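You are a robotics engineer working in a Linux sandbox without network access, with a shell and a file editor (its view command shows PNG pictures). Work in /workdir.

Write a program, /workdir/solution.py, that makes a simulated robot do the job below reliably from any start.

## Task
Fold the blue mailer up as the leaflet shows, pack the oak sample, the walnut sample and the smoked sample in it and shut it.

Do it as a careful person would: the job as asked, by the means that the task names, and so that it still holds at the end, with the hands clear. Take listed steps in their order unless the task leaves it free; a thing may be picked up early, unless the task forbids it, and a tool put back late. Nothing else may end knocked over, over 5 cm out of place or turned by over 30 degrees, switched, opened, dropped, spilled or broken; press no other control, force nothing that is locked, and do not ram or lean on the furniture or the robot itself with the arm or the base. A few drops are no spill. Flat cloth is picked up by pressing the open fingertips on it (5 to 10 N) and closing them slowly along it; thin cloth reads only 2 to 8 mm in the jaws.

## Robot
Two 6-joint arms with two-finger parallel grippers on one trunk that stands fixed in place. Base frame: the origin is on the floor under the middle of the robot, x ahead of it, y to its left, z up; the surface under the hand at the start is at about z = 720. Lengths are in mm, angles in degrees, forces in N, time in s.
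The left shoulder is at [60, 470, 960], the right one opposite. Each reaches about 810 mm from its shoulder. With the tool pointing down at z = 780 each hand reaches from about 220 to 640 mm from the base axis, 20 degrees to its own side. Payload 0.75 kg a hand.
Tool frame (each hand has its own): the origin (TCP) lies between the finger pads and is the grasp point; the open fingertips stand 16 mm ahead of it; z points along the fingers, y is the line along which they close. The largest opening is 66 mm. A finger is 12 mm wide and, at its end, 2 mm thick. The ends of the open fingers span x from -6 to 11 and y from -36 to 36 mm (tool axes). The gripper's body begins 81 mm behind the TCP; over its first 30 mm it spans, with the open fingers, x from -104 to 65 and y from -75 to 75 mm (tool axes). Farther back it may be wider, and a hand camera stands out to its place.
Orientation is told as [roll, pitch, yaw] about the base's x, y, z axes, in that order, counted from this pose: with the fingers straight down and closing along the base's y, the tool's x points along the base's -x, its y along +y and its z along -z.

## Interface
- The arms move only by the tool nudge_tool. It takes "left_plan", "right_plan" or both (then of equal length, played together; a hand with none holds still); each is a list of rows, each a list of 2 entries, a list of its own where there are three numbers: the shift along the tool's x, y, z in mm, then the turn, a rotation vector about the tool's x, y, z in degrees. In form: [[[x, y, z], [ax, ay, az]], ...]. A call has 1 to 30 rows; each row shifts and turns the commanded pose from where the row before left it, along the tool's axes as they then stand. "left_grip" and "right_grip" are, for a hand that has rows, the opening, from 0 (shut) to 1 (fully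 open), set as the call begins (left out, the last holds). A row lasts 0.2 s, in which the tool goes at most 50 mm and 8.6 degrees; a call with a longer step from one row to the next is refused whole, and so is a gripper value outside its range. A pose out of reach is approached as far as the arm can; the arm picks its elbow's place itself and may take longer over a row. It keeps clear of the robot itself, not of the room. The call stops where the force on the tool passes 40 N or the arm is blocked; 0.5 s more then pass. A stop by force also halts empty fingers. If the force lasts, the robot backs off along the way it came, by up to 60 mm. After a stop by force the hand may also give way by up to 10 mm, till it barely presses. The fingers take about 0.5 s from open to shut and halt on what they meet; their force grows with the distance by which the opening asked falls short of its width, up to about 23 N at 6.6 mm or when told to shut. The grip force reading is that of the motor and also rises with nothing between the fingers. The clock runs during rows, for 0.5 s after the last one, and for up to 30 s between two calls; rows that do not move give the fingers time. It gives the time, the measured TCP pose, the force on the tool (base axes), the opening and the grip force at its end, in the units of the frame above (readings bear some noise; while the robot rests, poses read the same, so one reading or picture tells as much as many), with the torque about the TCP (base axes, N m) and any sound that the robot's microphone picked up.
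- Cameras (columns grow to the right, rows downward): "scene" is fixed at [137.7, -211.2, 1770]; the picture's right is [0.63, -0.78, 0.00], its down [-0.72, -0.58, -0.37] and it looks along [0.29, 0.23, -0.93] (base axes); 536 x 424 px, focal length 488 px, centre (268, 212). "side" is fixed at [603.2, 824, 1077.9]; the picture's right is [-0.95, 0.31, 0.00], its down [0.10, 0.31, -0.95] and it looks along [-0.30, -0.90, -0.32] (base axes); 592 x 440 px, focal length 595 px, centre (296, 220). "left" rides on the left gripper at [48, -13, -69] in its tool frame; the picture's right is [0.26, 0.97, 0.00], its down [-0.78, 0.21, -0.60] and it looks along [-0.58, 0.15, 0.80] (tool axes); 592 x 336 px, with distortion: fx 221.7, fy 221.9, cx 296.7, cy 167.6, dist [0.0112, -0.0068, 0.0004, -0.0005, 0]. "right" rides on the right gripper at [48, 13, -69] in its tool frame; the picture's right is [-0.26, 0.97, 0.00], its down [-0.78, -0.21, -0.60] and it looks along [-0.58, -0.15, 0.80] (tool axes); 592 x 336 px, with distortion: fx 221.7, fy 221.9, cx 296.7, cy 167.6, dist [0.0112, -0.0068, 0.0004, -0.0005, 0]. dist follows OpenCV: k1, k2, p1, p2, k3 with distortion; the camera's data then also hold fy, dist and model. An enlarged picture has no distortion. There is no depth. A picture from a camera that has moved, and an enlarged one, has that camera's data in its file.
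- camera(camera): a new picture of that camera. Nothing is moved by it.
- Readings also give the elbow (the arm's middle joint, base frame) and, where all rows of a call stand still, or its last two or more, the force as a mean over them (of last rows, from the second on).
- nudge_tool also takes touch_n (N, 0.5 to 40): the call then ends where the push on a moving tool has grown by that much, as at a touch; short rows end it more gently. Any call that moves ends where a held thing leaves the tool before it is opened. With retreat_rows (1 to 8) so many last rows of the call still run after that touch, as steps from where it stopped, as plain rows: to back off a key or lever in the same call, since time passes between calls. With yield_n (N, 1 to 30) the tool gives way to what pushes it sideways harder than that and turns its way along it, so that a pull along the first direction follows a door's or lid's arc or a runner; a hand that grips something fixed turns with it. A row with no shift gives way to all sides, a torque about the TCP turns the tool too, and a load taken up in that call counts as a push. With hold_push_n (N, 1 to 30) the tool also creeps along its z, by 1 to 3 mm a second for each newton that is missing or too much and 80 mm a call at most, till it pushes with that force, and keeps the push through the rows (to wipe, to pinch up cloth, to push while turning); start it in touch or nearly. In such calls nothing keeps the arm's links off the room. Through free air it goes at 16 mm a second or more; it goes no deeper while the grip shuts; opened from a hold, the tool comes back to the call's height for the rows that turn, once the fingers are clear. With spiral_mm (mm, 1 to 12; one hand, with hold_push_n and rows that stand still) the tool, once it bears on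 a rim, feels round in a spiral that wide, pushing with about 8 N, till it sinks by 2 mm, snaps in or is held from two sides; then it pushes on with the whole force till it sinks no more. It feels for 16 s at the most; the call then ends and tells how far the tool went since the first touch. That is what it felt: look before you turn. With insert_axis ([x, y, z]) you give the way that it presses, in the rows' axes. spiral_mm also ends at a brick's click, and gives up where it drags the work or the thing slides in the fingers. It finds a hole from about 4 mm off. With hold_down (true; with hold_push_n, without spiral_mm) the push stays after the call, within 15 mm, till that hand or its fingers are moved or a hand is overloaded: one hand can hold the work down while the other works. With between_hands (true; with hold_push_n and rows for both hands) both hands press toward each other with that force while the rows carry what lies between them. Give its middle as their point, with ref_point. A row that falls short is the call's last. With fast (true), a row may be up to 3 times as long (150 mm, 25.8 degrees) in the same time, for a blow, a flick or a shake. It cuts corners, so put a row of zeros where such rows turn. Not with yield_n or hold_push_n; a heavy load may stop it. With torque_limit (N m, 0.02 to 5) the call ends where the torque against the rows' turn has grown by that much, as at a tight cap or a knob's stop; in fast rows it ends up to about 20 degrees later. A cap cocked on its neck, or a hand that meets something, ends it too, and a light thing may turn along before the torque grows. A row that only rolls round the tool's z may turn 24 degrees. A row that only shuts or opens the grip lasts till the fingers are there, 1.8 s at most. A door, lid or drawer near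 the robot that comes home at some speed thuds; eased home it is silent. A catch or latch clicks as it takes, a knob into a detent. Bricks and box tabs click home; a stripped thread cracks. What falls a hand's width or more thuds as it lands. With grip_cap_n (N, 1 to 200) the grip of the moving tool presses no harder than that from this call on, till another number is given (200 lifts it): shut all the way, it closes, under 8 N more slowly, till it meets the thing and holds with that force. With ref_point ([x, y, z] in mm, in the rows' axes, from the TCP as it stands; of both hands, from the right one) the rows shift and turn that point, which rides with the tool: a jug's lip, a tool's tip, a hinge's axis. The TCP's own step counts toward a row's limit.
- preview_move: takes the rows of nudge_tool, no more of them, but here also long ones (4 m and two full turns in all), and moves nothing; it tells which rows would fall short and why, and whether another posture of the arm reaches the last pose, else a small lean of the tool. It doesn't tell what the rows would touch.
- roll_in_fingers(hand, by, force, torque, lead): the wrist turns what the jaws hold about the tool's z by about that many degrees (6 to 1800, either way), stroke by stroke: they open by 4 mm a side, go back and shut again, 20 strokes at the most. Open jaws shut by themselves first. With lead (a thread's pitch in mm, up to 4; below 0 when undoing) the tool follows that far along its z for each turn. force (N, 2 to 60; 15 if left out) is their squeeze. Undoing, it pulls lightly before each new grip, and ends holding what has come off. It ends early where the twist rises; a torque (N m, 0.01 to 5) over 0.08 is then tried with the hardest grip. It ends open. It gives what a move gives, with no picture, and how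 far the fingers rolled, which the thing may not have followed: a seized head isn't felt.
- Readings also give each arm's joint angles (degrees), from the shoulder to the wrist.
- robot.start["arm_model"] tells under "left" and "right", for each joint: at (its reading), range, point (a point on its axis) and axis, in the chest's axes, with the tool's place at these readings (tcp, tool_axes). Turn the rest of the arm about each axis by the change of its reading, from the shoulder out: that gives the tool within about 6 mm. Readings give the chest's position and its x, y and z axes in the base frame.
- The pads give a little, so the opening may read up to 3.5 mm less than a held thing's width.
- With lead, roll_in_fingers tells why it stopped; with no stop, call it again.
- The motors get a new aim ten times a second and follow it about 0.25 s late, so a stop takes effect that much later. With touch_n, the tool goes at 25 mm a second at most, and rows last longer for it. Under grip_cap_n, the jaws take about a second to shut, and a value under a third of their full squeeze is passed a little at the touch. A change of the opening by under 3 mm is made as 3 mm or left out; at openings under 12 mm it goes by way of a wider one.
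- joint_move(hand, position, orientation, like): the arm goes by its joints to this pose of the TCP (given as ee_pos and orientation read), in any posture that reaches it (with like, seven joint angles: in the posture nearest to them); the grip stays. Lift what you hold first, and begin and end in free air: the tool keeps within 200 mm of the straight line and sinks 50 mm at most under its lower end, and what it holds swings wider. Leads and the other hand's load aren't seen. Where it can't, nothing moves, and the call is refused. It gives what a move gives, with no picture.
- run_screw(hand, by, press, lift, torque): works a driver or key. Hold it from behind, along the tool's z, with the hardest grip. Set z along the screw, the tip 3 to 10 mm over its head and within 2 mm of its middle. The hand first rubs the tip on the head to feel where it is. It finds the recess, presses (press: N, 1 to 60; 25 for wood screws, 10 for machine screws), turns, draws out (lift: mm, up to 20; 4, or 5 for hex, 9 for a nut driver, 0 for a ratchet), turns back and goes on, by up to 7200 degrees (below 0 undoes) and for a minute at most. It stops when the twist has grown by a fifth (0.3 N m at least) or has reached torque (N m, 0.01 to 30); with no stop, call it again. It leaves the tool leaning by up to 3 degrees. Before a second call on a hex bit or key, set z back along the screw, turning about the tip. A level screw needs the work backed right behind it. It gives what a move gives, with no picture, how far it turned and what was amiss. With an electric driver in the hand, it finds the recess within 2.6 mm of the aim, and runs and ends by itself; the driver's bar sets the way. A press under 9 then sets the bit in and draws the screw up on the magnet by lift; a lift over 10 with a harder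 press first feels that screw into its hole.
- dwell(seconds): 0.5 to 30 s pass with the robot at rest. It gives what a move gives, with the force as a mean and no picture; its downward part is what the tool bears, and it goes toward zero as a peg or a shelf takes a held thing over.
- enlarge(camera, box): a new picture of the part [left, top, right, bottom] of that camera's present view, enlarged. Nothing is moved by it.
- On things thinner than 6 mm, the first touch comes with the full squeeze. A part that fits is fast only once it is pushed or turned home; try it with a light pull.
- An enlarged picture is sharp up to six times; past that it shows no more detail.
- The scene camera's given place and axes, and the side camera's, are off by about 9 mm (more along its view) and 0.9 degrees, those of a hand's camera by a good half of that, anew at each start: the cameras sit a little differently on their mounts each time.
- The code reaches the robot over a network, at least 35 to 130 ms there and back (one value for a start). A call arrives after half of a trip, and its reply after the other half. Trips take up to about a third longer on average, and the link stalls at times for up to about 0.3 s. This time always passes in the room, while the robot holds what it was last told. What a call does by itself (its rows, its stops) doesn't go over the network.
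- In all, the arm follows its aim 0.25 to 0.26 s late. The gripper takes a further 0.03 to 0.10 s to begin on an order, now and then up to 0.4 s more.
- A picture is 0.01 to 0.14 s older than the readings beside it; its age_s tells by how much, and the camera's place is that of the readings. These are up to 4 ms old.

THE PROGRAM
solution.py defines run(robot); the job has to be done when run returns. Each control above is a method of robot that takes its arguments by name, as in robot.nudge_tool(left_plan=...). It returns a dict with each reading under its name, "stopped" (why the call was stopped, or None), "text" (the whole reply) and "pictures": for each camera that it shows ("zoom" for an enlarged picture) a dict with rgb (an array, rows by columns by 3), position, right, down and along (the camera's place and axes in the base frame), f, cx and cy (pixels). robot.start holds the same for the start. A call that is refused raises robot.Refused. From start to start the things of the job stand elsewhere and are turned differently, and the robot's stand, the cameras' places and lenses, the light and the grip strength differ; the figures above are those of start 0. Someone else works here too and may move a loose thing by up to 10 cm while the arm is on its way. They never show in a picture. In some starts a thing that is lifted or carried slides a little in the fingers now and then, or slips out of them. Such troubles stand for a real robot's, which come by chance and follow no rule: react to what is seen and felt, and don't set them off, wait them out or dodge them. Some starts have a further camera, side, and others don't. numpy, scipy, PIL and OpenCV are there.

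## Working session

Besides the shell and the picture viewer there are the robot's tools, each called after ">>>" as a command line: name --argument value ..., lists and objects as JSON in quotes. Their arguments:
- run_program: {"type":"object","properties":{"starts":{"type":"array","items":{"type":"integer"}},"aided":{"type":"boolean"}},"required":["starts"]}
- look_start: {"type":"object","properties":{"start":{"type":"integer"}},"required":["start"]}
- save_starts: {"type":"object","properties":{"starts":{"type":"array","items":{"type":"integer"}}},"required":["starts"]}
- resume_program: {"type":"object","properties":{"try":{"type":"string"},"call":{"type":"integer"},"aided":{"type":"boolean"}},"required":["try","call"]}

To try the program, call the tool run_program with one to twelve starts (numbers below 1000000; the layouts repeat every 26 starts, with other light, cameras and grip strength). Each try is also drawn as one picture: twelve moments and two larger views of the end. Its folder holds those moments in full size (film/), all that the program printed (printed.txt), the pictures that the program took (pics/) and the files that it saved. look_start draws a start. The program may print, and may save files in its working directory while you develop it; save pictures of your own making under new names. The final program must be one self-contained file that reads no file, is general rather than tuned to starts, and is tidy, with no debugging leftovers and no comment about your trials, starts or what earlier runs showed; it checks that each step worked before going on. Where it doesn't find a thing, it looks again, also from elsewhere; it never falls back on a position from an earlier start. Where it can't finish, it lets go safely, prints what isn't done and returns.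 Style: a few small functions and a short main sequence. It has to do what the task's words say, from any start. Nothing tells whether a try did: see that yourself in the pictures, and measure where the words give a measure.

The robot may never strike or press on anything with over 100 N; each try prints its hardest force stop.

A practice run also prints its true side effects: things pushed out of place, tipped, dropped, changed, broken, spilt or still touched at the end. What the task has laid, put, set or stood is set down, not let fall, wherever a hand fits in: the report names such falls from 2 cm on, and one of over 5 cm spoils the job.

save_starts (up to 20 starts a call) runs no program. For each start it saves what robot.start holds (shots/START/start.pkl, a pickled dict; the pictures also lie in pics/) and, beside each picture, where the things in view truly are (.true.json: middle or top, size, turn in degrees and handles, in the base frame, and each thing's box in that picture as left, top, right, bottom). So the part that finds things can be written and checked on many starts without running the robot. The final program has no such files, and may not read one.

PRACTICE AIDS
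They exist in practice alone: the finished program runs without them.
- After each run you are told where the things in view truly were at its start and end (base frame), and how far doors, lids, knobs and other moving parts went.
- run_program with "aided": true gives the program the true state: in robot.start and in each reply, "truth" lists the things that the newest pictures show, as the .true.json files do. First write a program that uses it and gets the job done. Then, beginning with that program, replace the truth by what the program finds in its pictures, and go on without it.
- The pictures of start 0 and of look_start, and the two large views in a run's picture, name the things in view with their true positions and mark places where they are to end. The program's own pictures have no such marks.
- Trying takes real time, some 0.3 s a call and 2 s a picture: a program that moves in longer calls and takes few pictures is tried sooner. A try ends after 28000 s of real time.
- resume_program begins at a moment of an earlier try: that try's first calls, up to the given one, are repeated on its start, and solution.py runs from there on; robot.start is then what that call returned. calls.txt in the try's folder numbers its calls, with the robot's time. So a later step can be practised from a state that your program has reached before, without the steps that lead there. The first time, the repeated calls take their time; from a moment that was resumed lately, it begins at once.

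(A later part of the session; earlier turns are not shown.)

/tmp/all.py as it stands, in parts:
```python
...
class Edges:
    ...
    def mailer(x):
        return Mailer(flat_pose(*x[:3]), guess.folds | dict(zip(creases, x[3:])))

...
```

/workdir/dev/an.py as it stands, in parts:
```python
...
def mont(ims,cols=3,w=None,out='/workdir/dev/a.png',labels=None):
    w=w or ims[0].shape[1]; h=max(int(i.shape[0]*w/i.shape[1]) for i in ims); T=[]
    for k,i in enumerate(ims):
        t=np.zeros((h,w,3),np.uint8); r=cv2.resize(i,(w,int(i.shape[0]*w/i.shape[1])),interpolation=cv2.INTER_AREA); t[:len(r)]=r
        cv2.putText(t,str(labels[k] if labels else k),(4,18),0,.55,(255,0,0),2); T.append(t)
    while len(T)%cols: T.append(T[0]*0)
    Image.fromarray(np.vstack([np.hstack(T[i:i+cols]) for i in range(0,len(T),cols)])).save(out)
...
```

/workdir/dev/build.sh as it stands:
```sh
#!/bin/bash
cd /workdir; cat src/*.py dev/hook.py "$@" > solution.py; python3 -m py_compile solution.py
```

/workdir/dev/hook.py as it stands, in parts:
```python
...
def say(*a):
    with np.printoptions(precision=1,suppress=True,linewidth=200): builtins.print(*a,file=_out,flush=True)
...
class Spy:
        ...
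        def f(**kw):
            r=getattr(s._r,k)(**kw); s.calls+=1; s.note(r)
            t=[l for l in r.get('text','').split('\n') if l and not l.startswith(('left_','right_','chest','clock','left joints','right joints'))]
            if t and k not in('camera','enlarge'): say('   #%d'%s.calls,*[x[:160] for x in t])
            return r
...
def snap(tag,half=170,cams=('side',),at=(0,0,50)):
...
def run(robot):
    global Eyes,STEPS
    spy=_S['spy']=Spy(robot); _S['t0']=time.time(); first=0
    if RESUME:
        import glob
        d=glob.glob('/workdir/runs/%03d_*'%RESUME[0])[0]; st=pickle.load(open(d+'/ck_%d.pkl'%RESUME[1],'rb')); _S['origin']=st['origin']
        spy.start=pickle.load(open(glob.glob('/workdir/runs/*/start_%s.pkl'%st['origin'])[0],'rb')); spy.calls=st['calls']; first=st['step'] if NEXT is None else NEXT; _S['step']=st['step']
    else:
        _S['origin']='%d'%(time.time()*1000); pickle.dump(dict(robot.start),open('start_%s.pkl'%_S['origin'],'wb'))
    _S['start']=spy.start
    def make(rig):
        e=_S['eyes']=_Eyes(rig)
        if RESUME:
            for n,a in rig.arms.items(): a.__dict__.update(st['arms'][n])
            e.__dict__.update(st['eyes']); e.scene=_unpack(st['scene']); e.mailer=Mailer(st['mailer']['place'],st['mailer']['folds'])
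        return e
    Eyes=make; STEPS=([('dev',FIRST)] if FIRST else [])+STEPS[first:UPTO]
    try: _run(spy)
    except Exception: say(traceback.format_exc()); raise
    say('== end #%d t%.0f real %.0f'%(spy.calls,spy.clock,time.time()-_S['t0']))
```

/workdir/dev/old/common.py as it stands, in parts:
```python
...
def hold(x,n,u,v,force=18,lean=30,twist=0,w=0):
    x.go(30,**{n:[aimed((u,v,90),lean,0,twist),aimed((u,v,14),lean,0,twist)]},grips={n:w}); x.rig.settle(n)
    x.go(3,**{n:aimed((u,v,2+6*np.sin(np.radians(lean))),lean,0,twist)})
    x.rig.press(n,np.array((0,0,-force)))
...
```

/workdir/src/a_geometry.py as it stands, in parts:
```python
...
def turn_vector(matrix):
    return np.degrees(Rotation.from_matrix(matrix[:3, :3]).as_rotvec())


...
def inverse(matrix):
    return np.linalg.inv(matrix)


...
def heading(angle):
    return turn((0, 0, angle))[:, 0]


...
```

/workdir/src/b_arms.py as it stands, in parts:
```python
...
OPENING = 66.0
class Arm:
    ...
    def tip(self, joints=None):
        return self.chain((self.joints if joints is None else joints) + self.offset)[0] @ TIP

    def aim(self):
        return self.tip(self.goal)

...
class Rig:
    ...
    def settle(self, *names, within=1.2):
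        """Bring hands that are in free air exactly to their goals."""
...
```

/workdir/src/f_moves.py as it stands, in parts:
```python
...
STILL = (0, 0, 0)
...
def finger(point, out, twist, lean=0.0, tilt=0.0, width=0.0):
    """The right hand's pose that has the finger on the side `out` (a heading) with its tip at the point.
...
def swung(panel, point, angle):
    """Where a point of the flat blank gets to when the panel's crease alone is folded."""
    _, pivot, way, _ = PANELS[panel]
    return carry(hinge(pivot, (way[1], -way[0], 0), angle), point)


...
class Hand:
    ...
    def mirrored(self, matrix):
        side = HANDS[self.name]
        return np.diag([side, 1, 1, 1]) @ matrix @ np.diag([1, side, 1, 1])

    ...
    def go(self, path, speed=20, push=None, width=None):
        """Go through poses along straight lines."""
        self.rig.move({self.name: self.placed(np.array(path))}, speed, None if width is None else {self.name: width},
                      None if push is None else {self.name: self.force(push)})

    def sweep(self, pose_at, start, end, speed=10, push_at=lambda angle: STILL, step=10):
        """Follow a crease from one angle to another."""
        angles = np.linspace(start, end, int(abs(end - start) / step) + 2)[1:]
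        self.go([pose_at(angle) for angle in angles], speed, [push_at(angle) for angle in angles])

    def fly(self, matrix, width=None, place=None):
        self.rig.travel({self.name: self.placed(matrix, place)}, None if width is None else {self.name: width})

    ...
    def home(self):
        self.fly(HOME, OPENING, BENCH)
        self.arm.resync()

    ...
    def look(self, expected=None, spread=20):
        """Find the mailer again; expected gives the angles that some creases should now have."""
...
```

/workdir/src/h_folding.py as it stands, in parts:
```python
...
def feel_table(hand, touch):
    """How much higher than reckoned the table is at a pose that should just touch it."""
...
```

>>> run_program --starts '[3,18]' --aided true

```text
start 3: the program ran to its end; ended at 341 s after 163 calls; force stops 0; side effects: none; picture: runs/045_start3/film.png
truly, at the start (base frame, mm): blue mailer middle [357.0, 131.0, 721.0], turned -128.0 degrees; oak sample middle [558.0, 467.0, 728.0], turned 158.0 degrees; blue mailer inside top [360.0, 128.0, 723.0], turned -128.0 degrees; walnut sample middle [538.0, 367.0, 728.0], turned 111.0 degrees; smoked sample middle [438.0, -160.0, 728.0], turned -4.0 degrees; blue mailer right wall top middle [263.0, 10.0, 721.0], turned to -0.0 degrees (shut 90.0, open 0.0); blue mailer right outer wall middle [284.0, 37.0, 721.0], turned to -0.0 degrees (shut 90.0, open 0.0); blue mailer right inner wall middle [242.0, -15.0, 721.0], turned to -0.0 degrees (shut 90.0, open 0.0); blue mailer right back ear middle [354.0, -4.0, 721.0], turned to 0.0 degrees (shut 90.0, open 0.0); blue mailer right front ear middle [227.0, 96.0, 721.0], turned to -0.0 degrees (shut 90.0, open 0.0); blue mailer right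 lid wing middle [423.0, -48.0, 721.0], turned to 0.0 degrees (shut 90.0, open 0.0); blue mailer back wall middle [422.0, 80.0, 721.0], turned to -0.0 degrees (shut 90.0, open 0.0); blue mailer left front ear middle [360.0, 265.0, 721.0], turned to -0.0 degrees (shut 90.0, open 0.0); blue mailer front wall middle [293.0, 181.0, 721.0], turned to 0.0 degrees (shut 90.0, open 0.0); blue mailer left outer wall middle [431.0, 224.0, 721.0], turned to -0.0 degrees (shut 90.0, open 0.0); blue mailer left wall top middle [452.0, 251.0, 721.0], turned to -0.0 degrees (shut 90.0, open 0.0)
truly, at the end (base frame, mm): blue mailer middle [330.0, 2.0, 722.0], turned -112.0 degrees; oak sample middle [558.0, 467.0, 728.0], turned 158.0 degrees; blue mailer inside top [334.0, 0.0, 723.0], turned -112.0 degrees; walnut sample middle [538.0, 367.0, 728.0], turned 111.0 degrees; smoked sample middle [547.0, -218.0, 728.0], turned 0.0 degrees; blue mailer left inner wall middle [399.0, 174.0, 722.0], turned to 0.0 degrees (shut 90.0, open 0.0); blue mailer left wall top middle [387.0, 144.0, 722.0], turned to -0.0 degrees (shut 90.0, open 0.0); blue mailer right lid wing middle [443.0, -151.0, 722.0], turned to 0.2 degrees (shut 90.0, open 0.0); blue mailer right back ear middle [364.0, -128.0, 722.0], turned to 0.3 degrees (shut 90.0, open 0.0); blue mailer right inner wall middle [260.0, -170.0, 722.0], turned to 0.0 degrees (shut 90.0, open 0.0); blue mailer left outer wall middle [374.0, 112.0, 722.0], turned to 0.0 degrees (shut 90.0, open 0.0); blue mailer left front ear middle [295.0, 132.0, 722.0], turned to 0.0 degrees (shut 90.0, open 0.0); blue mailer right wall top middle [273.0, -140.0, 722.0], turned to 0.0 degrees (shut 90.0, open 0.0); blue mailer right outer wall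 middle [285.0, -108.0, 722.0], turned to 0.0 degrees (shut 90.0, open 0.0); blue mailer left back ear middle [445.0, 71.0, 722.0], turned to 0.5 degrees (shut 90.0, open 0.0); blue mailer lid middle [480.0, -59.0, 722.0], turned to 0.0 degrees (shut 90.0, open 0.0)
truly, parts that move: blue mailer right wall top turns from 90 (shut) to 0 (open) degrees: -0 at the start, -0 to -0 on the way, 0 at the end; blue mailer right outer wall turns from 90 (shut) to 0 (open) degrees: -0 at the start, -0 to 0.1 on the way, 0 at the end; blue mailer right inner wall turns from 90 (shut) to 0 (open) degrees: -0 at the start, -0 to -0 on the way, 0 at the end; blue mailer right back ear turns from 90 (shut) to 0 (open) degrees: 0 at the start, 0 to 0.3 on the way, 0.3 at the end; blue mailer right front ear turns from 90 (shut) to 0 (open) degrees: -0 at the start, -0 to -0 on the way, 0 at the end; blue mailer right lid wing turns from 90 (shut) to 0 (open) degrees: 0 at the start, 0 to 0.3 on the way, 0.2 at the end; blue mailer back wall turns from 90 (shut) to 0 (open) degrees: -0 at the start, -0 to -0 on the way, 0 at the end; blue mailer left front ear turns from 90 (shut) to 0 (open) degrees: -0 at the start, -0 to -0 on the way, 0 at the end
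Stopped, because the mailer does not slide to its place. Not done: fetching the blank; raising the front and back walls; creasing them

start 18: the program ran to its end; ended at 829 s after 434 calls; force stops 0; side effects: none; picture: runs/045_start18/film.png
truly, at the start (base frame, mm): blue mailer middle [254.0, 89.0, 721.0], turned -70.0 degrees; oak sample middle [411.0, 356.0, 728.0], turned -113.0 degrees; blue mailer inside top [258.0, 90.0, 723.0], turned -70.0 degrees; walnut sample middle [551.0, 177.0, 728.0], turned -48.0 degrees; smoked sample middle [455.0, -254.0, 728.0], turned -71.0 degrees; blue mailer left lid wing middle [374.0, 237.0, 721.0], turned to 0.0 degrees (shut 90.0, open 0.0); blue mailer left back ear middle [294.0, 217.0, 721.0], turned to 0.0 degrees (shut 90.0, open 0.0); blue mailer lid middle [407.0, 143.0, 721.0], turned to -0.0 degrees (shut 90.0, open 0.0); blue mailer tuck flap middle [479.0, 169.0, 721.0], turned to -0.0 degrees (shut 90.0, open 0.0); blue mailer right back ear middle [366.0, 14.0, 721.0], turned to 0.0 degrees (shut 90.0, open 0.0); blue mailer right wall top middle [306.0, -55.0, 721.0], turned to -0.0 degrees (shut 90.0, open 0.0); blue mailer back wall middle [332.0, 116.0, 721.0], turned to -0.0 degrees (shut 90.0, open 0.0); blue mailer right outer wall middle [294.0, -24.0, 721.0], turned to -0.0 degrees (shut 90.0, open 0.0); blue mailer right inner wall middle [317.0, -87.0, 721.0], turned to -0.0 degrees (shut 90.0, open 0.0); blue mailer left outer wall middle [214.0, 201.0, 721.0], turned to -0.0 degrees (shut 90.0, open 0.0); blue mailer left wall top middle [203.0, 232.0, 721.0], turned to -0.0 degrees (shut 90.0, open 0.0)
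truly, at the end (base frame, mm): blue mailer middle [397.0, 5.0, 722.0], turned -87.0 degrees; oak sample middle [411.0, 356.0, 728.0], turned -113.0 degrees; blue mailer inside top [401.0, 5.0, 723.0], turned -87.0 degrees; walnut sample middle [553.0, 285.0, 728.0], turned 26.0 degrees; smoked sample middle [546.0, -213.0, 728.0], turned 0.0 degrees; blue mailer right inner wall middle [407.0, -180.0, 722.0], turned to -0.0 degrees (shut 90.0, open 0.0); blue mailer left inner wall middle [387.0, 191.0, 722.0], turned to 0.2 degrees (shut 90.0, open 0.0); blue mailer right wall top middle [405.0, -147.0, 722.0], turned to -0.1 degrees (shut 90.0, open 0.0); blue mailer left wall top middle [388.0, 158.0, 722.0], turned to -0.2 degrees (shut 90.0, open 0.0); blue mailer right front ear middle [345.0, -105.0, 750.0], turned to -12.8 degrees (shut 90.0, open 0.0); blue mailer left front ear middle [334.0, 109.0, 750.0], turned to -12.8 degrees (shut 90.0, open 0.0); blue mailer right outer wall middle [403.0, -114.0, 722.0], turned to 0.1 degrees (shut 90.0, open 0.0); blue mailer left outer wall middle [390.0, 124.0, 722.0], turned to 0.0 degrees (shut 90.0, open 0.0); blue mailer left back ear middle [465.0, 117.0, 739.0], turned to 0.2 degrees (shut 90.0, open 0.0); blue mailer right back ear middle [477.0, -98.0, 739.0], turned to 0.1 degrees (shut 90.0, open 0.0); blue mailer left lid wing middle [531.0, 112.0, 788.0], turned to 0.1 degrees (shut 90.0, open 0.0)
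truly, parts that move: blue mailer left lid wing turns from 90 (shut) to 0 (open) degrees: 0 at the start, 0 to 0.2 on the way, 0.1 at the end; blue mailer left back ear turns from 90 (shut) to 0 (open) degrees: 0 at the start, 0 to 0.3 on the way, 0.2 at the end; blue mailer lid turns from 90 (shut) to 0 (open) degrees: -0 at the start, -1.5 to 9.6 on the way, -0 at the end; blue mailer tuck flap turns from 90 (shut) to 0 (open) degrees: -0 at the start, -0 to 0.2 on the way, 0.1 at the end; blue mailer right back ear turns from 90 (shut) to 0 (open) degrees: 0 at the start, 0 to 0.1 on the way, 0.1 at the end; blue mailer right wall top turns from 90 (shut) to 0 (open) degrees: -0 at the start, -0.1 to -0 on the way, -0.1 at the end; blue mailer back wall turns from 90 (shut) to 0 (open) degrees: -0 at the start, -0 to 82.7 on the way, 37.1 at the end; blue mailer right outer wall turns from 90 (shut) to 0 (open) degrees: -0 at the start, -0 to 0.2 on the way, 0.1 at the end
crease back: the right hand cannot reach [550. -83. 781.]
crease back: the right hand cannot reach [549. -83. 782.]
crease back: the right hand cannot reach [549. -84. 782.]
crease back: the right hand cannot reach [549. -84. 783.]
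Stopped, because the back rests at 38 degrees. Not done: creasing them
```

```bash
cd /workdir; ls runs | tail -3; cat runs/045_start3/log.txt | cut -c1-220; echo; cat runs/045_start18/log.txt | cut -c1-220
```

```text
044_start25
045_start18
045_start3
== #0 t0 real 0 step 0 finding the blank
   #9 tips left True [-7.1  2.2  9.1]
   #30 sight left True [0.9 1.6 0.8 0.8 1.  1.8 0.3 0.7 1.2] [-0.   0.4 -0.5 -0.8  0.8  2.2]
   #36 tips right True [ 2.6  4.1 -3.6]
   #55 sight right True [0.8 1.7 0.8 0.8 0.8 1.8 0.2 0.7 1.1 0.5 0.4 0.8 1.3 1.1 2.7 1.7 1.6 1.7] [-0.2 -0.3  0.3  0.7 -0.4  2.6]
== #60 t155 real 59 step 1 making room
#63 t158 look ok E(357,131,-128.5) tuck=-2 | 524/552 0.5s
           T(357,131,-128.0 tilt 0) 
#68 samples 0.9s oak(560,465,158) walnut(540,368,112) smoked(440,-158,-8) T oak(558,467,158) walnut(538,367,111) smoked(438,-160,-4)
#70 t175 right set_aside
#73 measure [ 438.  -157.5  736.    -4.5] guess [ 440.  -157.5  736.    -7.5] T[438.0, -160.0, 728.0, -4.0]
#95 t215 look ok E(357,131,-128.5) tuck=-2 | 529/556 0.4s
           T(357,131,-128.0 tilt 0) 
#100 samples 0.8s oak(560,465,158) smoked(550,-220,0) walnut(538,368,112) T oak(558,467,158) walnut(538,367,111) smoked(547,-218,0)
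== #102 t232 real 93 step 2 fetching the blank
#104 t232 look ok E(357,132,-128.5) tuck=-2 | 525/551 0.4s
           T(357,131,-128.0 tilt 0) 
#110 t242 look ok E(358,130,-128.5) tuck=-2 | 421/446 0.4s
           T(357,130,-128.0 tilt 0) 
#115 t248 look FAIL E(321,-15,-87.4) tuck=-4 | 47/486 0.8s
           T(335,45,-122.0 tilt 0) 
#118 t254 look ok E(335,46,-122.3) front=3 tuck=-4 lbe=2 li=2 | 610/698 1.2s
           T(335,45,-122.0 tilt 0) 
#124 t265 look FAIL E(319,8,-103.3) front=2 back=3 tuck=-2 li=2 | 49/468 0.8s
           T(330,9,-115.0 tilt 0) 
#127 t271 look ok E(330,10,-115.4) tuck=-4 lbe=3 li=3 | 616/686 1.2s
           T(330,9,-115.0 tilt 0) 
#133 t281 look FAIL E(328,-3,-109.6) lid=3 tuck=-4 li=3 ro=3 | 180/523 0.8s
           T(333,-1,-112.0 tilt 0) 
#136 t287 look ok E(333,-1,-112.6) tuck=-4 lbe=3 li=3 | 621/690 1.2s
           T(333,-1,-112.0 tilt 0) 
#142 t298 look ok E(332,-1,-112.1) tuck=-4 lbe=2 li=3 | 488/530 0.9s
           T(332,-1,-112.0 tilt 0) 
#147 t302 look FAIL E(309,-7,-92.7) tuck=-5 lbe=2 li=3 ro=3 rt=2 ri=2 | 34/481 0.8s
           T(332,-1,-112.0 tilt 0) 
#150 t309 look ok E(332,-0,-112.1) tuck=-4 lbe=3 li=3 | 614/683 1.2s
           T(332,-1,-112.0 tilt 0) 
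PRINT Stopped, because the mailer does not slide to its place. Not done: fetching the blank; raising the front and back walls; creasing them
== end #163 t341 real 167

== #0 t0 real 0 step 0 finding the blank
   #9 tips left True [-2.   3.2  3.4]
   #28 sight left True [2.6 0.6 2.4 1.7 2.  1.6 2.  1.6 0.7] [ 0.1 -0.1  0.1  1.4 -2.4  1.4]
   #34 tips right True [-2.9 -2.2  3.5]
   #53 sight right True [2.6 0.6 2.4 1.7 2.1 1.6 1.9 1.6 0.7 2.5 1.  0.3 0.8 0.7 1.3 0.4 0.9 1.2] [-0.8  0.5 -0.9  0.2  1.6 -3.1]
== #58 t152 real 59 step 1 making room
#61 t155 look ok E(261,88,-71.1) tuck=-5 ro=-2 ri=2 | 480/560 0.5s
           T(254,89,-70.0 tilt 0) 
#66 samples 0.9s walnut(560,170,-45) oak(418,352,-112) smoked(458,-258,-67) T oak(411,356,-113) walnut(551,177,-48) smoked(455,-254,-71)
#68 t172 left set_aside
#72 measure [557.5 172.5 736.  -49.5] guess [560. 170. 736. -45.] T[551.0, 177.0, 728.0, -48.0]
#95 t225 look ok E(261,87,-71.1) front=-3 tuck=-5 lw=-2 ro=-2 ri=3 | 487/560 0.4s
           T(254,89,-70.0 tilt 0) 
#100 samples 0.9s walnut(565,280,30) oak(418,352,-112) smoked(458,-258,-67) T oak(411,356,-113) walnut(553,285,26) smoked(455,-254,-71)
#102 t242 right set_aside
#105 measure [ 456.5 -258.5  736.   -70.5] guess [ 457.5 -257.5  736.   -67.5] T[455.0, -254.0, 728.0, -71.0]
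#129 t283 look ok E(261,87,-71.1) front=-8 tuck=-5 lw=-2 ro=-2 ri=3 | 488/549 0.4s
           T(254,89,-70.0 tilt 0) 
#134 samples 0.8s walnut(565,280,30) smoked(550,-220,0) oak(418,352,-112) T oak(411,356,-113) walnut(553,285,26) smoked(546,-213,0)
== #136 t300 real 123 step 2 fetching the blank
#138 t300 look ok E(261,87,-71.1) front=-11 tuck=-5 ro=-3 ri=3 | 497/552 0.5s
           T(254,89,-70.0 tilt 0) 
#149 t312 look ok E(262,85,-71.3) front=-11 tuck=-2 lw=-3 rfe=2 ri=3 | 401/423 0.5s
           T(255,87,-71.0 tilt 0) 
#154 t319 look ok E(314,-8,-86.2) front=-8 tuck=-3 lfe=2 lw=-2 rfe=5 rw=-2 ri=2 | 490/511 0.5s
           T(309,-5,-85.0 tilt 0) 
#159 t323 look ok E(315,-8,-86.4) front=-7 tuck=-3 lfe=3 lw=-3 rfe=5 rw=-2 ri=2 | 486/509 0.5s
           T(309,-5,-86.0 tilt 0) 
#164 t326 look ok E(315,-11,-87.3) front=-7 tuck=-2 lfe=2 rfe=4 rw=-2 | 490/510 0.5s
           T(309,-8,-87.0 tilt 0) 
#169 t330 look ok E(314,-12,-87.7) front=-6 tuck=-2 lfe=2 rfe=4 rw=-3 | 490/512 0.5s
           T(309,-9,-87.0 tilt 0) 
== #173 t342 real 151 step 3 raising the front and back walls
#175 t342 look ok E(308,-14,-88.0) front=-5 tuck=-3 rfe=3 rw=-2 rt=-2 | 614/630 0.5s
           T(303,-11,-87.0 tilt 0) 
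#186 t356 look ok E(309,-16,-87.9) front=-4 tuck=-3 rfe=3 rw=-2 | 468/484 0.5s
           T(304,-13,-87.0 tilt 0) 
#186 t356 right lift_back 0
      hold err [2.  2.3 4.1] F [ 8.7  5.3 -2.4]
#204 snap hold T(304,-14,-87.0 tilt 0) bw=83 lid=9 rlw=16
#209 t410 look ok E(309,-16,-88.1) front=-3 back=42 tuck=-4 rfe=3 rw=5 rt=-3 | 465/531 1.2s back 285/339
           T(304,-14,-87.0 tilt 0) bw=42
#214 t417 look ok E(383,-3,-89.1) back=37 tuck=-3 rw=8 rt=-3 | 437/496 0.5s
           T(377,1,-88.0 tilt 0) bw=37
#219 t421 look ok E(383,-3,-89.3) back=37 tuck=-3 rw=9 rt=-4 | 430/492 0.5s
           T(377,1,-88.0 tilt 0) bw=37
#224 t424 look ok E(390,-4,-90.7) back=37 rw=10 rt=-4 | 429/491 0.5s
           T(384,0,-90.0 tilt 0) bw=37
#229 t434 look ok E(398,2,-90.5) back=37 tuck=7 rw=9 ro=2 rt=-4 | 621/666 0.5s
           T(392,6,-90.0 tilt 0) 
#240 t448 look ok E(398,0,-90.4) back=35 lid=3 tuck=10 rbe=2 rw=9 ro=2 rt=-4 | 478/507 0.5s
           T(393,5,-90.0 tilt 0) bw=37
#240 t448 right lift_front 0
      hold err [ 5.6 12.1  2. ] F [-5.5 -3.5  2.9]
#260 snap hold T(393,5,-89.0 tilt 0) bw=37
#265 t492 look ok E(399,1,-90.3) back=36 lid=3 tuck=9 rbe=2 rw=8 rt=-4 | 472/511 0.6s front 159/168
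           T(393,5,-89.0 tilt 0) bw=37
#265 t492 right lift_front 1
      hold err [ 4.3 10.4  0.8] F [-4.1 -3.8  3. ]
#282 snap hold T(393,5,-89.0 tilt 0) bw=37
#287 t533 look ok E(399,1,-90.3) back=35 lid=4 tuck=10 rbe=3 rw=8 ro=2 rt=-4 | 475/512 0.6s front 161/167
           T(393,5,-89.0 tilt 0) bw=37
#287 t533 right lift_front 2
      hold err [3.2 9.8 0.6] F [-4.6 -4.2  2.8]
#307 snap hold T(394,6,-89.0 tilt 0) bw=37
#312 t576 look ok E(400,2,-89.6) back=35 lid=3 tuck=10 rbe=2 rw=8 rt=-3 | 477/506 0.7s front 165/170
           T(394,6,-89.0 tilt 0) bw=37
#312 t576 right lift_front 3
      hold err [4.5 9.8 0.5] F [-4.9 -4.4  3. ]
#328 snap hold T(395,7,-88.0 tilt 0) bw=37 fw=4
#333 t616 look ok E(401,2,-89.0) front=3 back=35 lid=3 tuck=9 rw=8 rt=-4 | 455/516 0.6s front 163/180
           T(395,7,-88.0 tilt 0) bw=37 fw=4
#333 t616 right lift_front 4
      hold err [-5.1 -2.3  2.4] F [-7.6 -2.1  3.8]
#348 snap hold T(396,7,-88.0 tilt 0) bw=37 fw=100
#353 t655 look ok E(402,3,-88.4) front=57 back=36 lid=3 tuck=10 rw=8 ro=3 rt=-5 | 465/503 0.6s front 156/170
           T(396,7,-87.0 tilt 0) bw=37 fw=57
== #356 t665 real 331 step 4 creasing them
#365 t674 look ok E(401,2,-88.5) front=56 back=36 tuck=11 lbe=2 rw=8 ro=2 rt=-5 | 528/585 0.5s
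           T(395,6,-88.0 tilt 0) bw=37 fw=56
#365 t674 right crease_front 0
      hold err [ 1.8 -3.9 -2.6] F [-4.1 -4.2 16.5]
#371 snap hold T(397,6,-87.0 tilt 0) bw=37 fw=149 lfe=-30 rfe=-30
#376 t708 look ok E(403,2,-88.0) front=86 back=37 tuck=13 lfe=-12 rfe=-12 rw=9 rt=-4 | 563/628 0.8s front 96/112 lfe 52/63 rfe 39/47
           T(397,6,-87.0 tilt 0) bw=37 fw=88 lfe=-13 rfe=-13
#376 t708 right crease_back 0
PRINT crease back: the right hand cannot reach [550. -83. 781.]
#388 t734 look ok E(403,1,-88.2) front=86 back=38 tuck=13 lfe=-13 rfe=-12 rw=10 rt=-4 | 564/637 1.3s back 162/185 lbe 41/42 rbe 28/29
           T(397,6,-87.0 tilt 0) bw=37 fw=88 lfe=-13 rfe=-13
#388 t734 right crease_back 1
PRINT crease back: the right hand cannot reach [549. -83. 782.]
#400 t759 look ok E(403,1,-88.2) front=86 back=38 tuck=13 lfe=-13 rfe=-12 rw=9 rt=-4 | 557/637 1.4s back 161/185 lbe 41/42 rbe 28/29
           T(397,6,-87.0 tilt 0) bw=37 fw=88 lfe=-13 rfe=-13
#400 t759 right crease_back 2
PRINT crease back: the right hand cannot reach [549. -84. 782.]
#412 t785 look ok E(403,1,-88.2) front=86 back=38 tuck=14 lfe=-13 rfe=-12 rw=9 rt=-4 ri=2 | 553/634 1.4s back 158/183 lbe 41/42 rbe 26/29
           T(397,6,-87.0 tilt 0) bw=37 fw=88 lfe=-13 rfe=-13
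#412 t785 right crease_back 3
PRINT crease back: the right hand cannot reach [549. -84. 783.]
#424 t810 look ok E(403,1,-88.3) front=86 back=38 tuck=14 lfe=-13 rfe=-12 rw=9 rt=-4 ri=2 | 554/629 1.3s back 158/181 lbe 41/42 rbe 26/27
           T(397,5,-87.0 tilt 0) bw=37 fw=88 lfe=-13 rfe=-13
PRINT Stopped, because the back rests at 38 degrees. Not done: creasing them
== end #434 t829 real 419
```

```bash
cd /workdir; python3 - <<'EOF'
import sys; sys.path.insert(0,'dev')
from an import *
fs=sorted(glob.glob('runs/045_start3/v*look.jpg'))[3:9]
mont([np.array(Image.open(f)) for f in fs],2,950,labels=[f.split('/')[-1] for f in fs])
EOF
cat dev/old/e16.py; grep -n "def drag" -A22 dev/old/common.py
```

```text
@safe
def run(robot):
    rig,eyes=begin(robot,'/workdir/runs/026_start25/ck_a.pkl',140); x=X(rig,eyes)
    P=np.array((25,-112.8,0.3)); g=lambda a: finger(swung('front',P+(0,14,-1),a),-90,0,10,15,40)
    x.go(20,right=[pose((0,0,40))@g(60),g(60)],grips={'right':40})
    F=lambda a:(0,3*cs(a)[1],3*cs(a)[0]-np.interp(a,(130,152),(0,6)))
    sweep(x,'right',g,F,60,128); ang(x,'at')
    for a in(134,140,146,152): sweep(x,'right',g,F,a-6,a,0.6); x.err('right'); ang(x,'at')
    rig.robot.dwell(seconds=6); x.err('right'); ang(x,'held')
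    sweep(x,'right',g,None,152,66); x.go(20,right=pose((30,0,70))@g(66)); ang(x,'rel'); retruth(x)
    g=lambda a: finger(swung('back',(95,180,-1),a),90,0,10,25,50)
    x.go(30,right=[aimed((200,0,130),25),pose((70,0,0))@g(38)],grips={'right':50}); x.go(10,right=g(38))
    sweep(x,'right',g,lambda a:(0,-1.5*cs(a)[1],1.5*cs(a)[0]),38,130,15); rig.robot.dwell(seconds=3)
    sweep(x,'right',g,None,130,58,15); x.go(20,right=pose((70,0,0))@g(58)); ang(x,'rel')
    g=lambda a,u=95,r=128,lean=10: finger(swung('back',(u,51.5+r,-1),a),90,0,lean,np.interp(u,(70,95),(10,25)),0)
    x.go(15,right=[pose((70,0,0))@g(55),g(55)],grips={'right':0}); x.shot('under',cams=('side',))
    F=lambda a:(0,-1.5*cs(a)[1],1.5*cs(a)[0])
    sweep(x,'right',g,F,55,132,15); x.shot('132',cams=('side',))
    x.go(8,right=[g(132,70,110,20),g(132,62,48,25)],F={'right':[F(132),np.array(F(132))*2]}); x.shot('slid',cams=('side',))
    sweep(x,'right',lambda a:g(a,62,48,25),lambda a:(0,-3*cs(a)[1],3*cs(a)[0]-np.interp(a,(130,152),(0,6))),132,152,0.6); x.err('right'); ang(x,'at'); rig.robot.dwell(seconds=6); x.err('right'); x.shot('held',cams=('side',))
    x.go(8,right=[g(132,62,48,25),g(130,70,110,20),g(130)],F={'right':(0,0,0)})
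    sweep(x,'right',g,None,130,70,10); x.go(20,right=pose((80,0,0))@g(70)); x.shot('rel'); retruth(x)
    eyes.mailer.folds.update(front=86,back=84)
    ear(x,'right','front'); ear(x,'right','back')
    unhold(x,'left',60); hold2(x,'right',aimed((170,0,5),30),14,60)
    ear(x,'left','front'); ear(x,'left','back'); x.shot('ears',120,(0,0,40))
64:def drag(x,n,to,force=6):
65-    rig=x.rig; a=rig.arms[n]; P=x.eyes.mailer.place; T=to@inverse(P)@a.aim(); d=unit(T[:3,3]-a.aim()[:3,3])
66-    rig.press(n,np.array((0,0,-force)))
67-    rig.move({n:[between(a.aim(),T,0.1),T]},8,pushes={n:(0,0,-force)+0.5*force*d}); rig.press(n,np.array((0,0,-force)))
68-    retruth(x); say('dragged',x.eyes.mailer.place[:3,3],yaw_of(x.eyes.mailer.place))
69-def unhold(x,n,up=80):
70-    x.rig.press(n,np.zeros(3)); x.rig.move({n:pose((0,0,up))@x.rig.arms[n].aim()},20)
71-def safe(fn):
72-    def run(robot):
73-        try: fn(robot)
74-        except Trouble as e: say('TROUBLE',str(e)[:200]); print('TROUBLE',str(e)[:100])
75-    return run
76-def ang(x,tag=''):
77-    x.rig.picture('side'); r=x.rig.robot; say('#%d'%r.calls,tag,r.angles(),[r.truth['blue mailer'][k] for k in('centre','yaw','tilt')] if 'blue mailer' in r.fresh else ''); checkpoint(x.rig,x.eyes,None)
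78-def earpose(panel,e,m,s=38,r=22,lean=45):
79-    sv=1 if 'back' in panel else -1
80-    F=m.bent({panel:e}).frames()[panel]; p=carry(inverse(m.place)@F,(85+s,sv*(51.5+r),-5))
81-    y=np.interp(e,(0,150),(5,-30) if sv>0 else (-10,10))
82-    return aimed(p,lean,y,y), (inverse(m.place)@F)[:3,2]
83-def sweep(x,n,g,F,a0,a1,speed=10,step=12):
84-    A=np.linspace(a0,a1,int(abs(a1-a0)/step)+2)[1:]
85-    x.go(speed,**{n:[g(a) for a in A]},F={n:[F(a) if F else (0,0,0) for a in A]})
86-def hold2(x,n,p,force,w,z0=100):
```

View /workdir/dev/a.png

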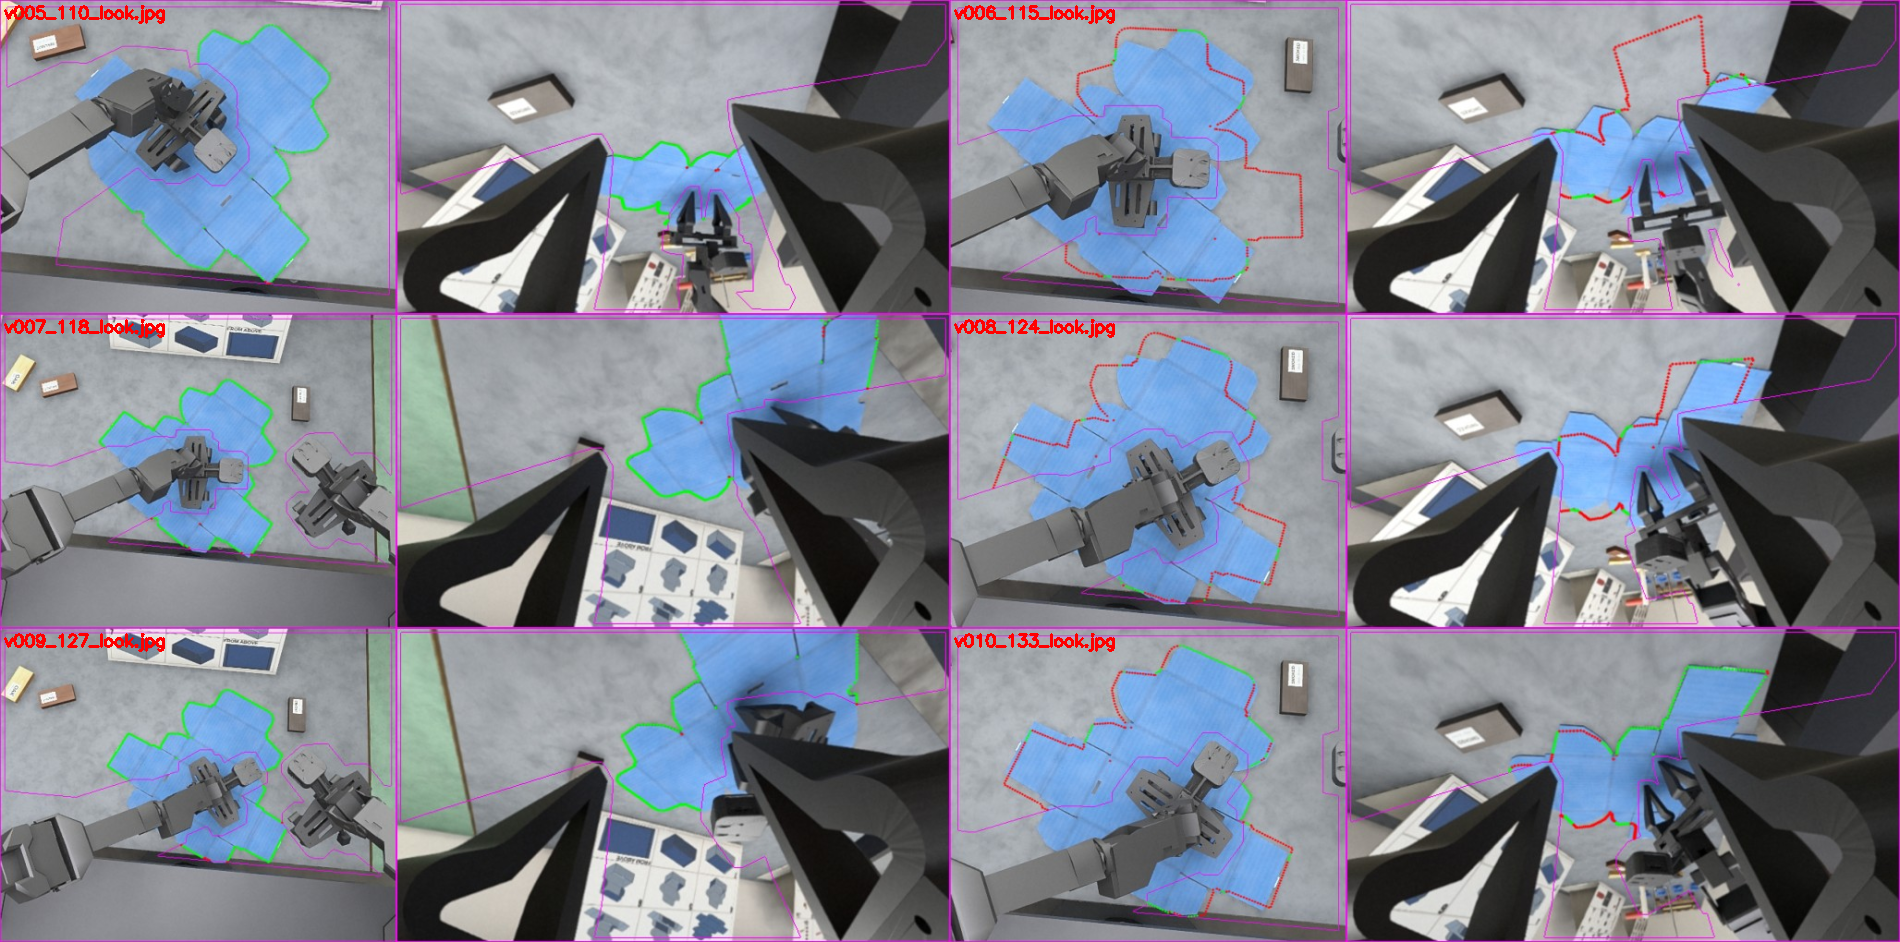

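```bash
cd /workdir; cat dev/old/e14.py | head -40; grep -n "def catch" -A16 dev/old/common.py | head -5; python3 - <<'EOF'
import sys; sys.path.insert(0,'dev')
from an import *
fs=sorted(glob.glob('runs/045_start18/v*hold.jpg'))
mont([np.array(Image.open(f)) for f in fs],4,480,labels=[f.split('/')[-1] for f in fs])
EOF
```

```text
@safe
def run(robot):
    rig,eyes=begin(robot,'/workdir/runs/009_start25/ck_cal.pkl'); x=X(rig,eyes); rig.place0=eyes.mailer.place.copy()
    for a in rig.arms.values(): a.push=np.zeros(3)
    hold(x,'left',0,-20,12,w=60)
    f,P=catch(x,'right','back',(92,200.8),71,-19,10,20,(40,),push=4,lift=1.2,cams=())
    x.go(6,right=[f(swung('back',P,a)) for a in(30,20,15)],F={'right':[(0,-3,0),(0,-2,0),(0,0,0)]})
    x.go(6,right=[f(swung('back',P+(5,15,0),a)) for a in(15,1)]); ang(x,'rel')
    x.go(4,right=[f(swung('back',P+(-2,-7,0),1))])
    g=lambda a: finger(swung('back',P+(-2+min(a,60)/6,-7-min(a,60)/6,0),a),71,-19,10,20+a/10,66)
    sweep(x,'right',g,lambda a:(0,-2*cs(a)[1],1.2*cs(a)[0]),1,92); rig.robot.dwell(seconds=5); ang(x,'held')
    sweep(x,'right',g,None,92,35); x.go(20,right=[pose((70,0,10))@g(35),pose((100,-100,40))@g(35)]); ang(x,'rel')
    drag(x,'left',flat_pose(400,10,-90)); unhold(x,'left',30); retruth(x)
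    hold2(x,'left',aimed((0,20,5.5),38),18,44,30)
    f,P=catch(x,'right','front',(28,-112.8),-90,0,10,24,(33,),push=9,lift=3.5,cams=())
    x.go(4,right=[f(swung('front',P,a)) for a in(25,15)],F={'right':[(0,4,0),(0,0,0)]})
    x.go(4,right=[f(swung('front',P+(0,-10,0),a)) for a in(15,2)]); ang(x,'rel')
    unhold(x,'left',20); hold2(x,'left',aimed((45,30,5.5),35),12,0,20)
    P=np.array((45,-112.8,0.3)); g=lambda a: finger(swung('front',P+(0,4+min(a,60)/6,-1),a),-90,0,10,24+min(a,60)/6,50)
    x.go(8,right=finger(P+(0,-8,3),-90,0,10,24,50),grips={'right':50})
    sweep(x,'right',g,lambda a:(0,3*cs(a)[1],3*cs(a)[0]),0,145); rig.robot.dwell(seconds=6); ang(x,'held')
    sweep(x,'right',g,None,145,62); x.go(20,right=pose((30,0,70))@g(62)); ang(x,'rel')
    unhold(x,'left',90); hold2(x,'left',aimed((185,0,5),30),14,60)
    checkpoint(rig,eyes,'a')
    g=lambda a: finger(swung('back',(102,178,-1),a),90,0,10,25,50)
    x.go(30,right=[aimed((200,0,130),25),pose((70,0,0))@g(38)],grips={'right':50}); x.go(10,right=g(38)); x.shot('under',cams=('side',))
    sweep(x,'right',g,lambda a:(0,-1.5*cs(a)[1],1.5*cs(a)[0]),38,138,15); rig.robot.dwell(seconds=6); x.err('right'); x.shot('138',cams=('side',))
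    sweep(x,'right',g,None,138,68,15); x.go(20,right=pose((80,0,0))@g(68)); x.shot('rel')
    unhold(x,'left',100); retruth(x); hold2(x,'left',aimed((40,8,6),35,-15,-5),12,30)
    checkpoint(rig,eyes,'b')
    eyes.mailer.folds.update(front=80,back=80)
    ear(x,'right','front'); ear(x,'right','back'); x.shot('ears',120,(70,0,40))
    unhold(x,'left',100); x.go(30,left=aimed((200,0,100),45)); hold2(x,'right',aimed((40,8,6),35,-15,-5),12,30)
    checkpoint(rig,eyes,'c')
    ear(x,'left','front'); ear(x,'left','back'); x.shot('ears',120,(0,0,40))
    checkpoint(rig,eyes,'d')
47:def catch(x,n,panel,point,out,twist,lean,tilt,tops,push=7,lift=3,off=4,cams=('side',),at=(60,100,30),half=170):
48-    rig=x.rig; o=heading(out); P=np.array([*point,0.3]); w=66
49-    f=lambda p: finger(p,out,twist,lean,tilt,w)
50-    tipnow=lambda: carry(x.at(n),inverse(f((0,0,0)))[:3,3])
51-    x.go(30,**{n:[f(P+off*o+(0,0,60)),f(P+off*o+(0,0,8))]},grips={n:w}); rig.settle(n,within=0.8)
```

View /workdir/dev/a.png

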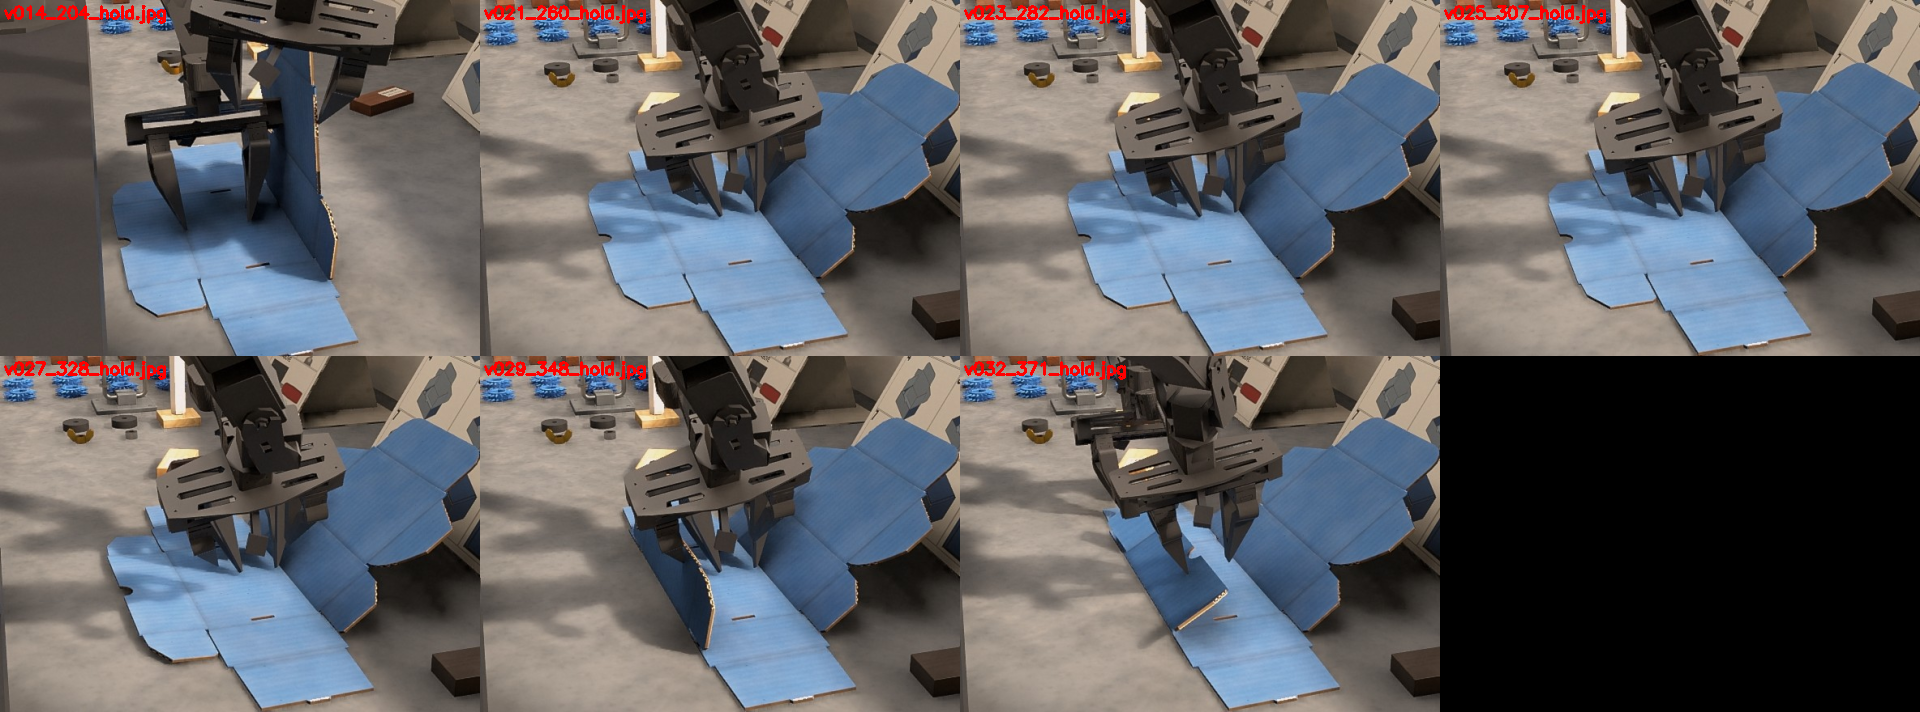

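```bash
cd /workdir; cat > dev/x.py <<'EOF'
RESUME=(45,240); NEXT=99
def err(h,tag,half=40,at=(28,-112,10),pic=True):
    say('  ',tag,'err',(h.at()-h.mirrored(inverse(h.eyes.mailer.place)@h.arm.aim()))[:3,3],'rot',turn_vector(h.arm.tip()[:3,:3]@h.arm.aim()[:3,:3].T),'F',h.arm.force)
    if pic: snap(tag,half,at=at)
def FIRST(left,hand):
  for push in (9,14):
    panel,point,out,twist,tilt,lift,top="front",(28,-112.8),-90,0,24,3.5,33
    def at(spot, angle=0):
        return finger(swung(panel, spot, angle), out, twist, 10, tilt, OPENING)
    outward, edge = heading(out), np.array([*point, 0.35])
    hand.fly(at(edge + 10 * outward + (0, 0, 70)), OPENING)
    d=feel_table(hand, at(edge + 10 * outward)); say('felt',d); edge[2] += d + 0.3
    hand.go(at(edge + 4 * outward + (0, 0, 7)), 6)
    hand.settle(0.8); err(hand,'above',pic=False)
    hand.go(at(edge + 4 * outward), 3); err(hand,'landed')
    hand.go(at(edge), 1, -push * outward); err(hand,'butted')
    def grab(angle):
        force = (0, 0, lift * min(angle / 10, 1)) - push * outward
        return swung(panel, edge + force, angle) - swung(panel, edge, angle)
    for a in (7,14,21,28):
        hand.sweep(partial(at, edge), a-7, a, 4, grab, 7); err(hand,'a%d'%a)
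    hand.go(at(edge,28),4,STILL); hand.go(at(edge+20*outward,28)); hand.home(); hand.look({'front':5})
EOF
ls runs; mv runs/045_start3 runs/045x_start3; sed -i "s|glob.glob('/workdir/runs/%03d_\*'%RESUME\[0\])\[0\]|glob.glob('/workdir/runs/%03d_start%s'%(RESUME[0],RESUME[2] if len(RESUME)>2 else '*'))[0]|" dev/hook.py; mv runs/045x_start3 runs/045_start3; sed -i 's/RESUME=(45,240)/RESUME=(45,240,18)/' dev/x.py; dev/build.sh dev/x.py; sed -n '238,242p' runs/045_start18/calls.txt
```

```text
003_start3
004_start7
005_start14
006_start14
007_start25
008_start25
009_start25
010_start25
011_start25
012_start25
013_start25
014_start25
015_start25
016_start25
017_start25
018_start25
019_start25
020_start25
021_start25
022_start25
023_start25
024_start25
025_start25
026_start25
027_start25
028_start25
029_start25
030_start25
031_start25
032_start25
033_start25
034_start25
035_start25
036_start25
037_start25
038_start25
039_start25
040_start25
041_start25
042_start25
043_start25
044_start25
045_start18
045_start3
238 448.5 s nudge_tool
239 448.6 s enlarge
240 448.6 s camera
241 455.5 s nudge_tool
242 456.9 s nudge_tool
```

>>> resume_program --try "045_start18" --call 240 --aided true

```text
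start 18: the program ran to its end; ended at 525 s after 54 calls; force stops 1, the hardest at 40 N; side effects: none; picture: runs/046_start18/film.png
truly, at the start (base frame, mm): blue mailer middle [254.0, 89.0, 721.0], turned -70.0 degrees; oak sample middle [411.0, 356.0, 728.0], turned -113.0 degrees; blue mailer inside top [258.0, 90.0, 723.0], turned -70.0 degrees; walnut sample middle [551.0, 177.0, 728.0], turned -48.0 degrees; smoked sample middle [455.0, -254.0, 728.0], turned -71.0 degrees; blue mailer left lid wing middle [374.0, 237.0, 721.0], turned to 0.0 degrees (shut 90.0, open 0.0); blue mailer left back ear middle [294.0, 217.0, 721.0], turned to 0.0 degrees (shut 90.0, open 0.0); blue mailer lid middle [407.0, 143.0, 721.0], turned to -0.0 degrees (shut 90.0, open 0.0); blue mailer tuck flap middle [479.0, 169.0, 721.0], turned to -0.0 degrees (shut 90.0, open 0.0); blue mailer right back ear middle [366.0, 14.0, 721.0], turned to 0.0 degrees (shut 90.0, open 0.0); blue mailer right wall top middle [306.0, -55.0, 721.0], turned to -0.0 degrees (shut 90.0, open 0.0); blue mailer back wall middle [332.0, 116.0, 721.0], turned to -0.0 degrees (shut 90.0, open 0.0); blue mailer right outer wall middle [294.0, -24.0, 721.0], turned to -0.0 degrees (shut 90.0, open 0.0); blue mailer right inner wall middle [317.0, -87.0, 721.0], turned to -0.0 degrees (shut 90.0, open 0.0); blue mailer left outer wall middle [214.0, 201.0, 721.0], turned to -0.0 degrees (shut 90.0, open 0.0); blue mailer left wall top middle [203.0, 232.0, 721.0], turned to -0.0 degrees (shut 90.0, open 0.0)
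truly, at the end (base frame, mm): blue mailer middle [401.0, 8.0, 721.0], turned -86.0 degrees; oak sample middle [411.0, 356.0, 728.0], turned -113.0 degrees; blue mailer inside top [405.0, 8.0, 723.0], turned -86.0 degrees; walnut sample middle [553.0, 285.0, 728.0], turned 26.0 degrees; smoked sample middle [546.0, -213.0, 728.0], turned 0.0 degrees; blue mailer left inner wall middle [387.0, 193.0, 722.0], turned to -0.1 degrees (shut 90.0, open 0.0); blue mailer right inner wall middle [415.0, -177.0, 722.0], turned to -0.0 degrees (shut 90.0, open 0.0); blue mailer left wall top middle [389.0, 161.0, 722.0], turned to -0.1 degrees (shut 90.0, open 0.0); blue mailer right wall top middle [412.0, -144.0, 722.0], turned to -0.1 degrees (shut 90.0, open 0.0); blue mailer left outer wall middle [392.0, 127.0, 722.0], turned to 0.4 degrees (shut 90.0, open 0.0); blue mailer right outer wall middle [410.0, -111.0, 722.0], turned to 0.3 degrees (shut 90.0, open 0.0); blue mailer right front ear middle [329.0, -105.0, 722.0], turned to 0.3 degrees (shut 90.0, open 0.0); blue mailer left back ear middle [467.0, 121.0, 739.0], turned to 0.2 degrees (shut 90.0, open 0.0); blue mailer left front ear middle [312.0, 109.0, 722.0], turned to 0.0 degrees (shut 90.0, open 0.0); blue mailer left lid wing middle [532.0, 118.0, 789.0], turned to 0.2 degrees (shut 90.0, open 0.0); blue mailer right back ear middle [483.0, -93.0, 739.0], turned to 0.1 degrees (shut 90.0, open 0.0)
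truly, parts that move: blue mailer left lid wing turns from 90 (shut) to 0 (open) degrees: 0 at the start, 0 to 0.2 on the way, 0.2 at the end; blue mailer left back ear turns from 90 (shut) to 0 (open) degrees: 0 at the start, 0 to 0.3 on the way, 0.2 at the end; blue mailer lid turns from 90 (shut) to 0 (open) degrees: -0 at the start, -1.5 to 9.6 on the way, -0 at the end; blue mailer tuck flap turns from 90 (shut) to 0 (open) degrees: -0 at the start, -0 to 0.2 on the way, 0.2 at the end; blue mailer right back ear turns from 90 (shut) to 0 (open) degrees: 0 at the start, 0 to 0.1 on the way, 0.1 at the end; blue mailer right wall top turns from 90 (shut) to 0 (open) degrees: -0 at the start, -0.1 to -0 on the way, -0.1 at the end; blue mailer back wall turns from 90 (shut) to 0 (open) degrees: -0 at the start, -0 to 82.7 on the way, 37.7 at the end; blue mailer right outer wall turns from 90 (shut) to 0 (open) degrees: -0 at the start, -0 to 0.4 on the way, 0.3 at the end
Stopped, because stopped in row 4 (left hand): the force on the tool passed its limit at 40 N (the readings are from after the stop); the commanded pose is now the measured one. Not done: dev
```

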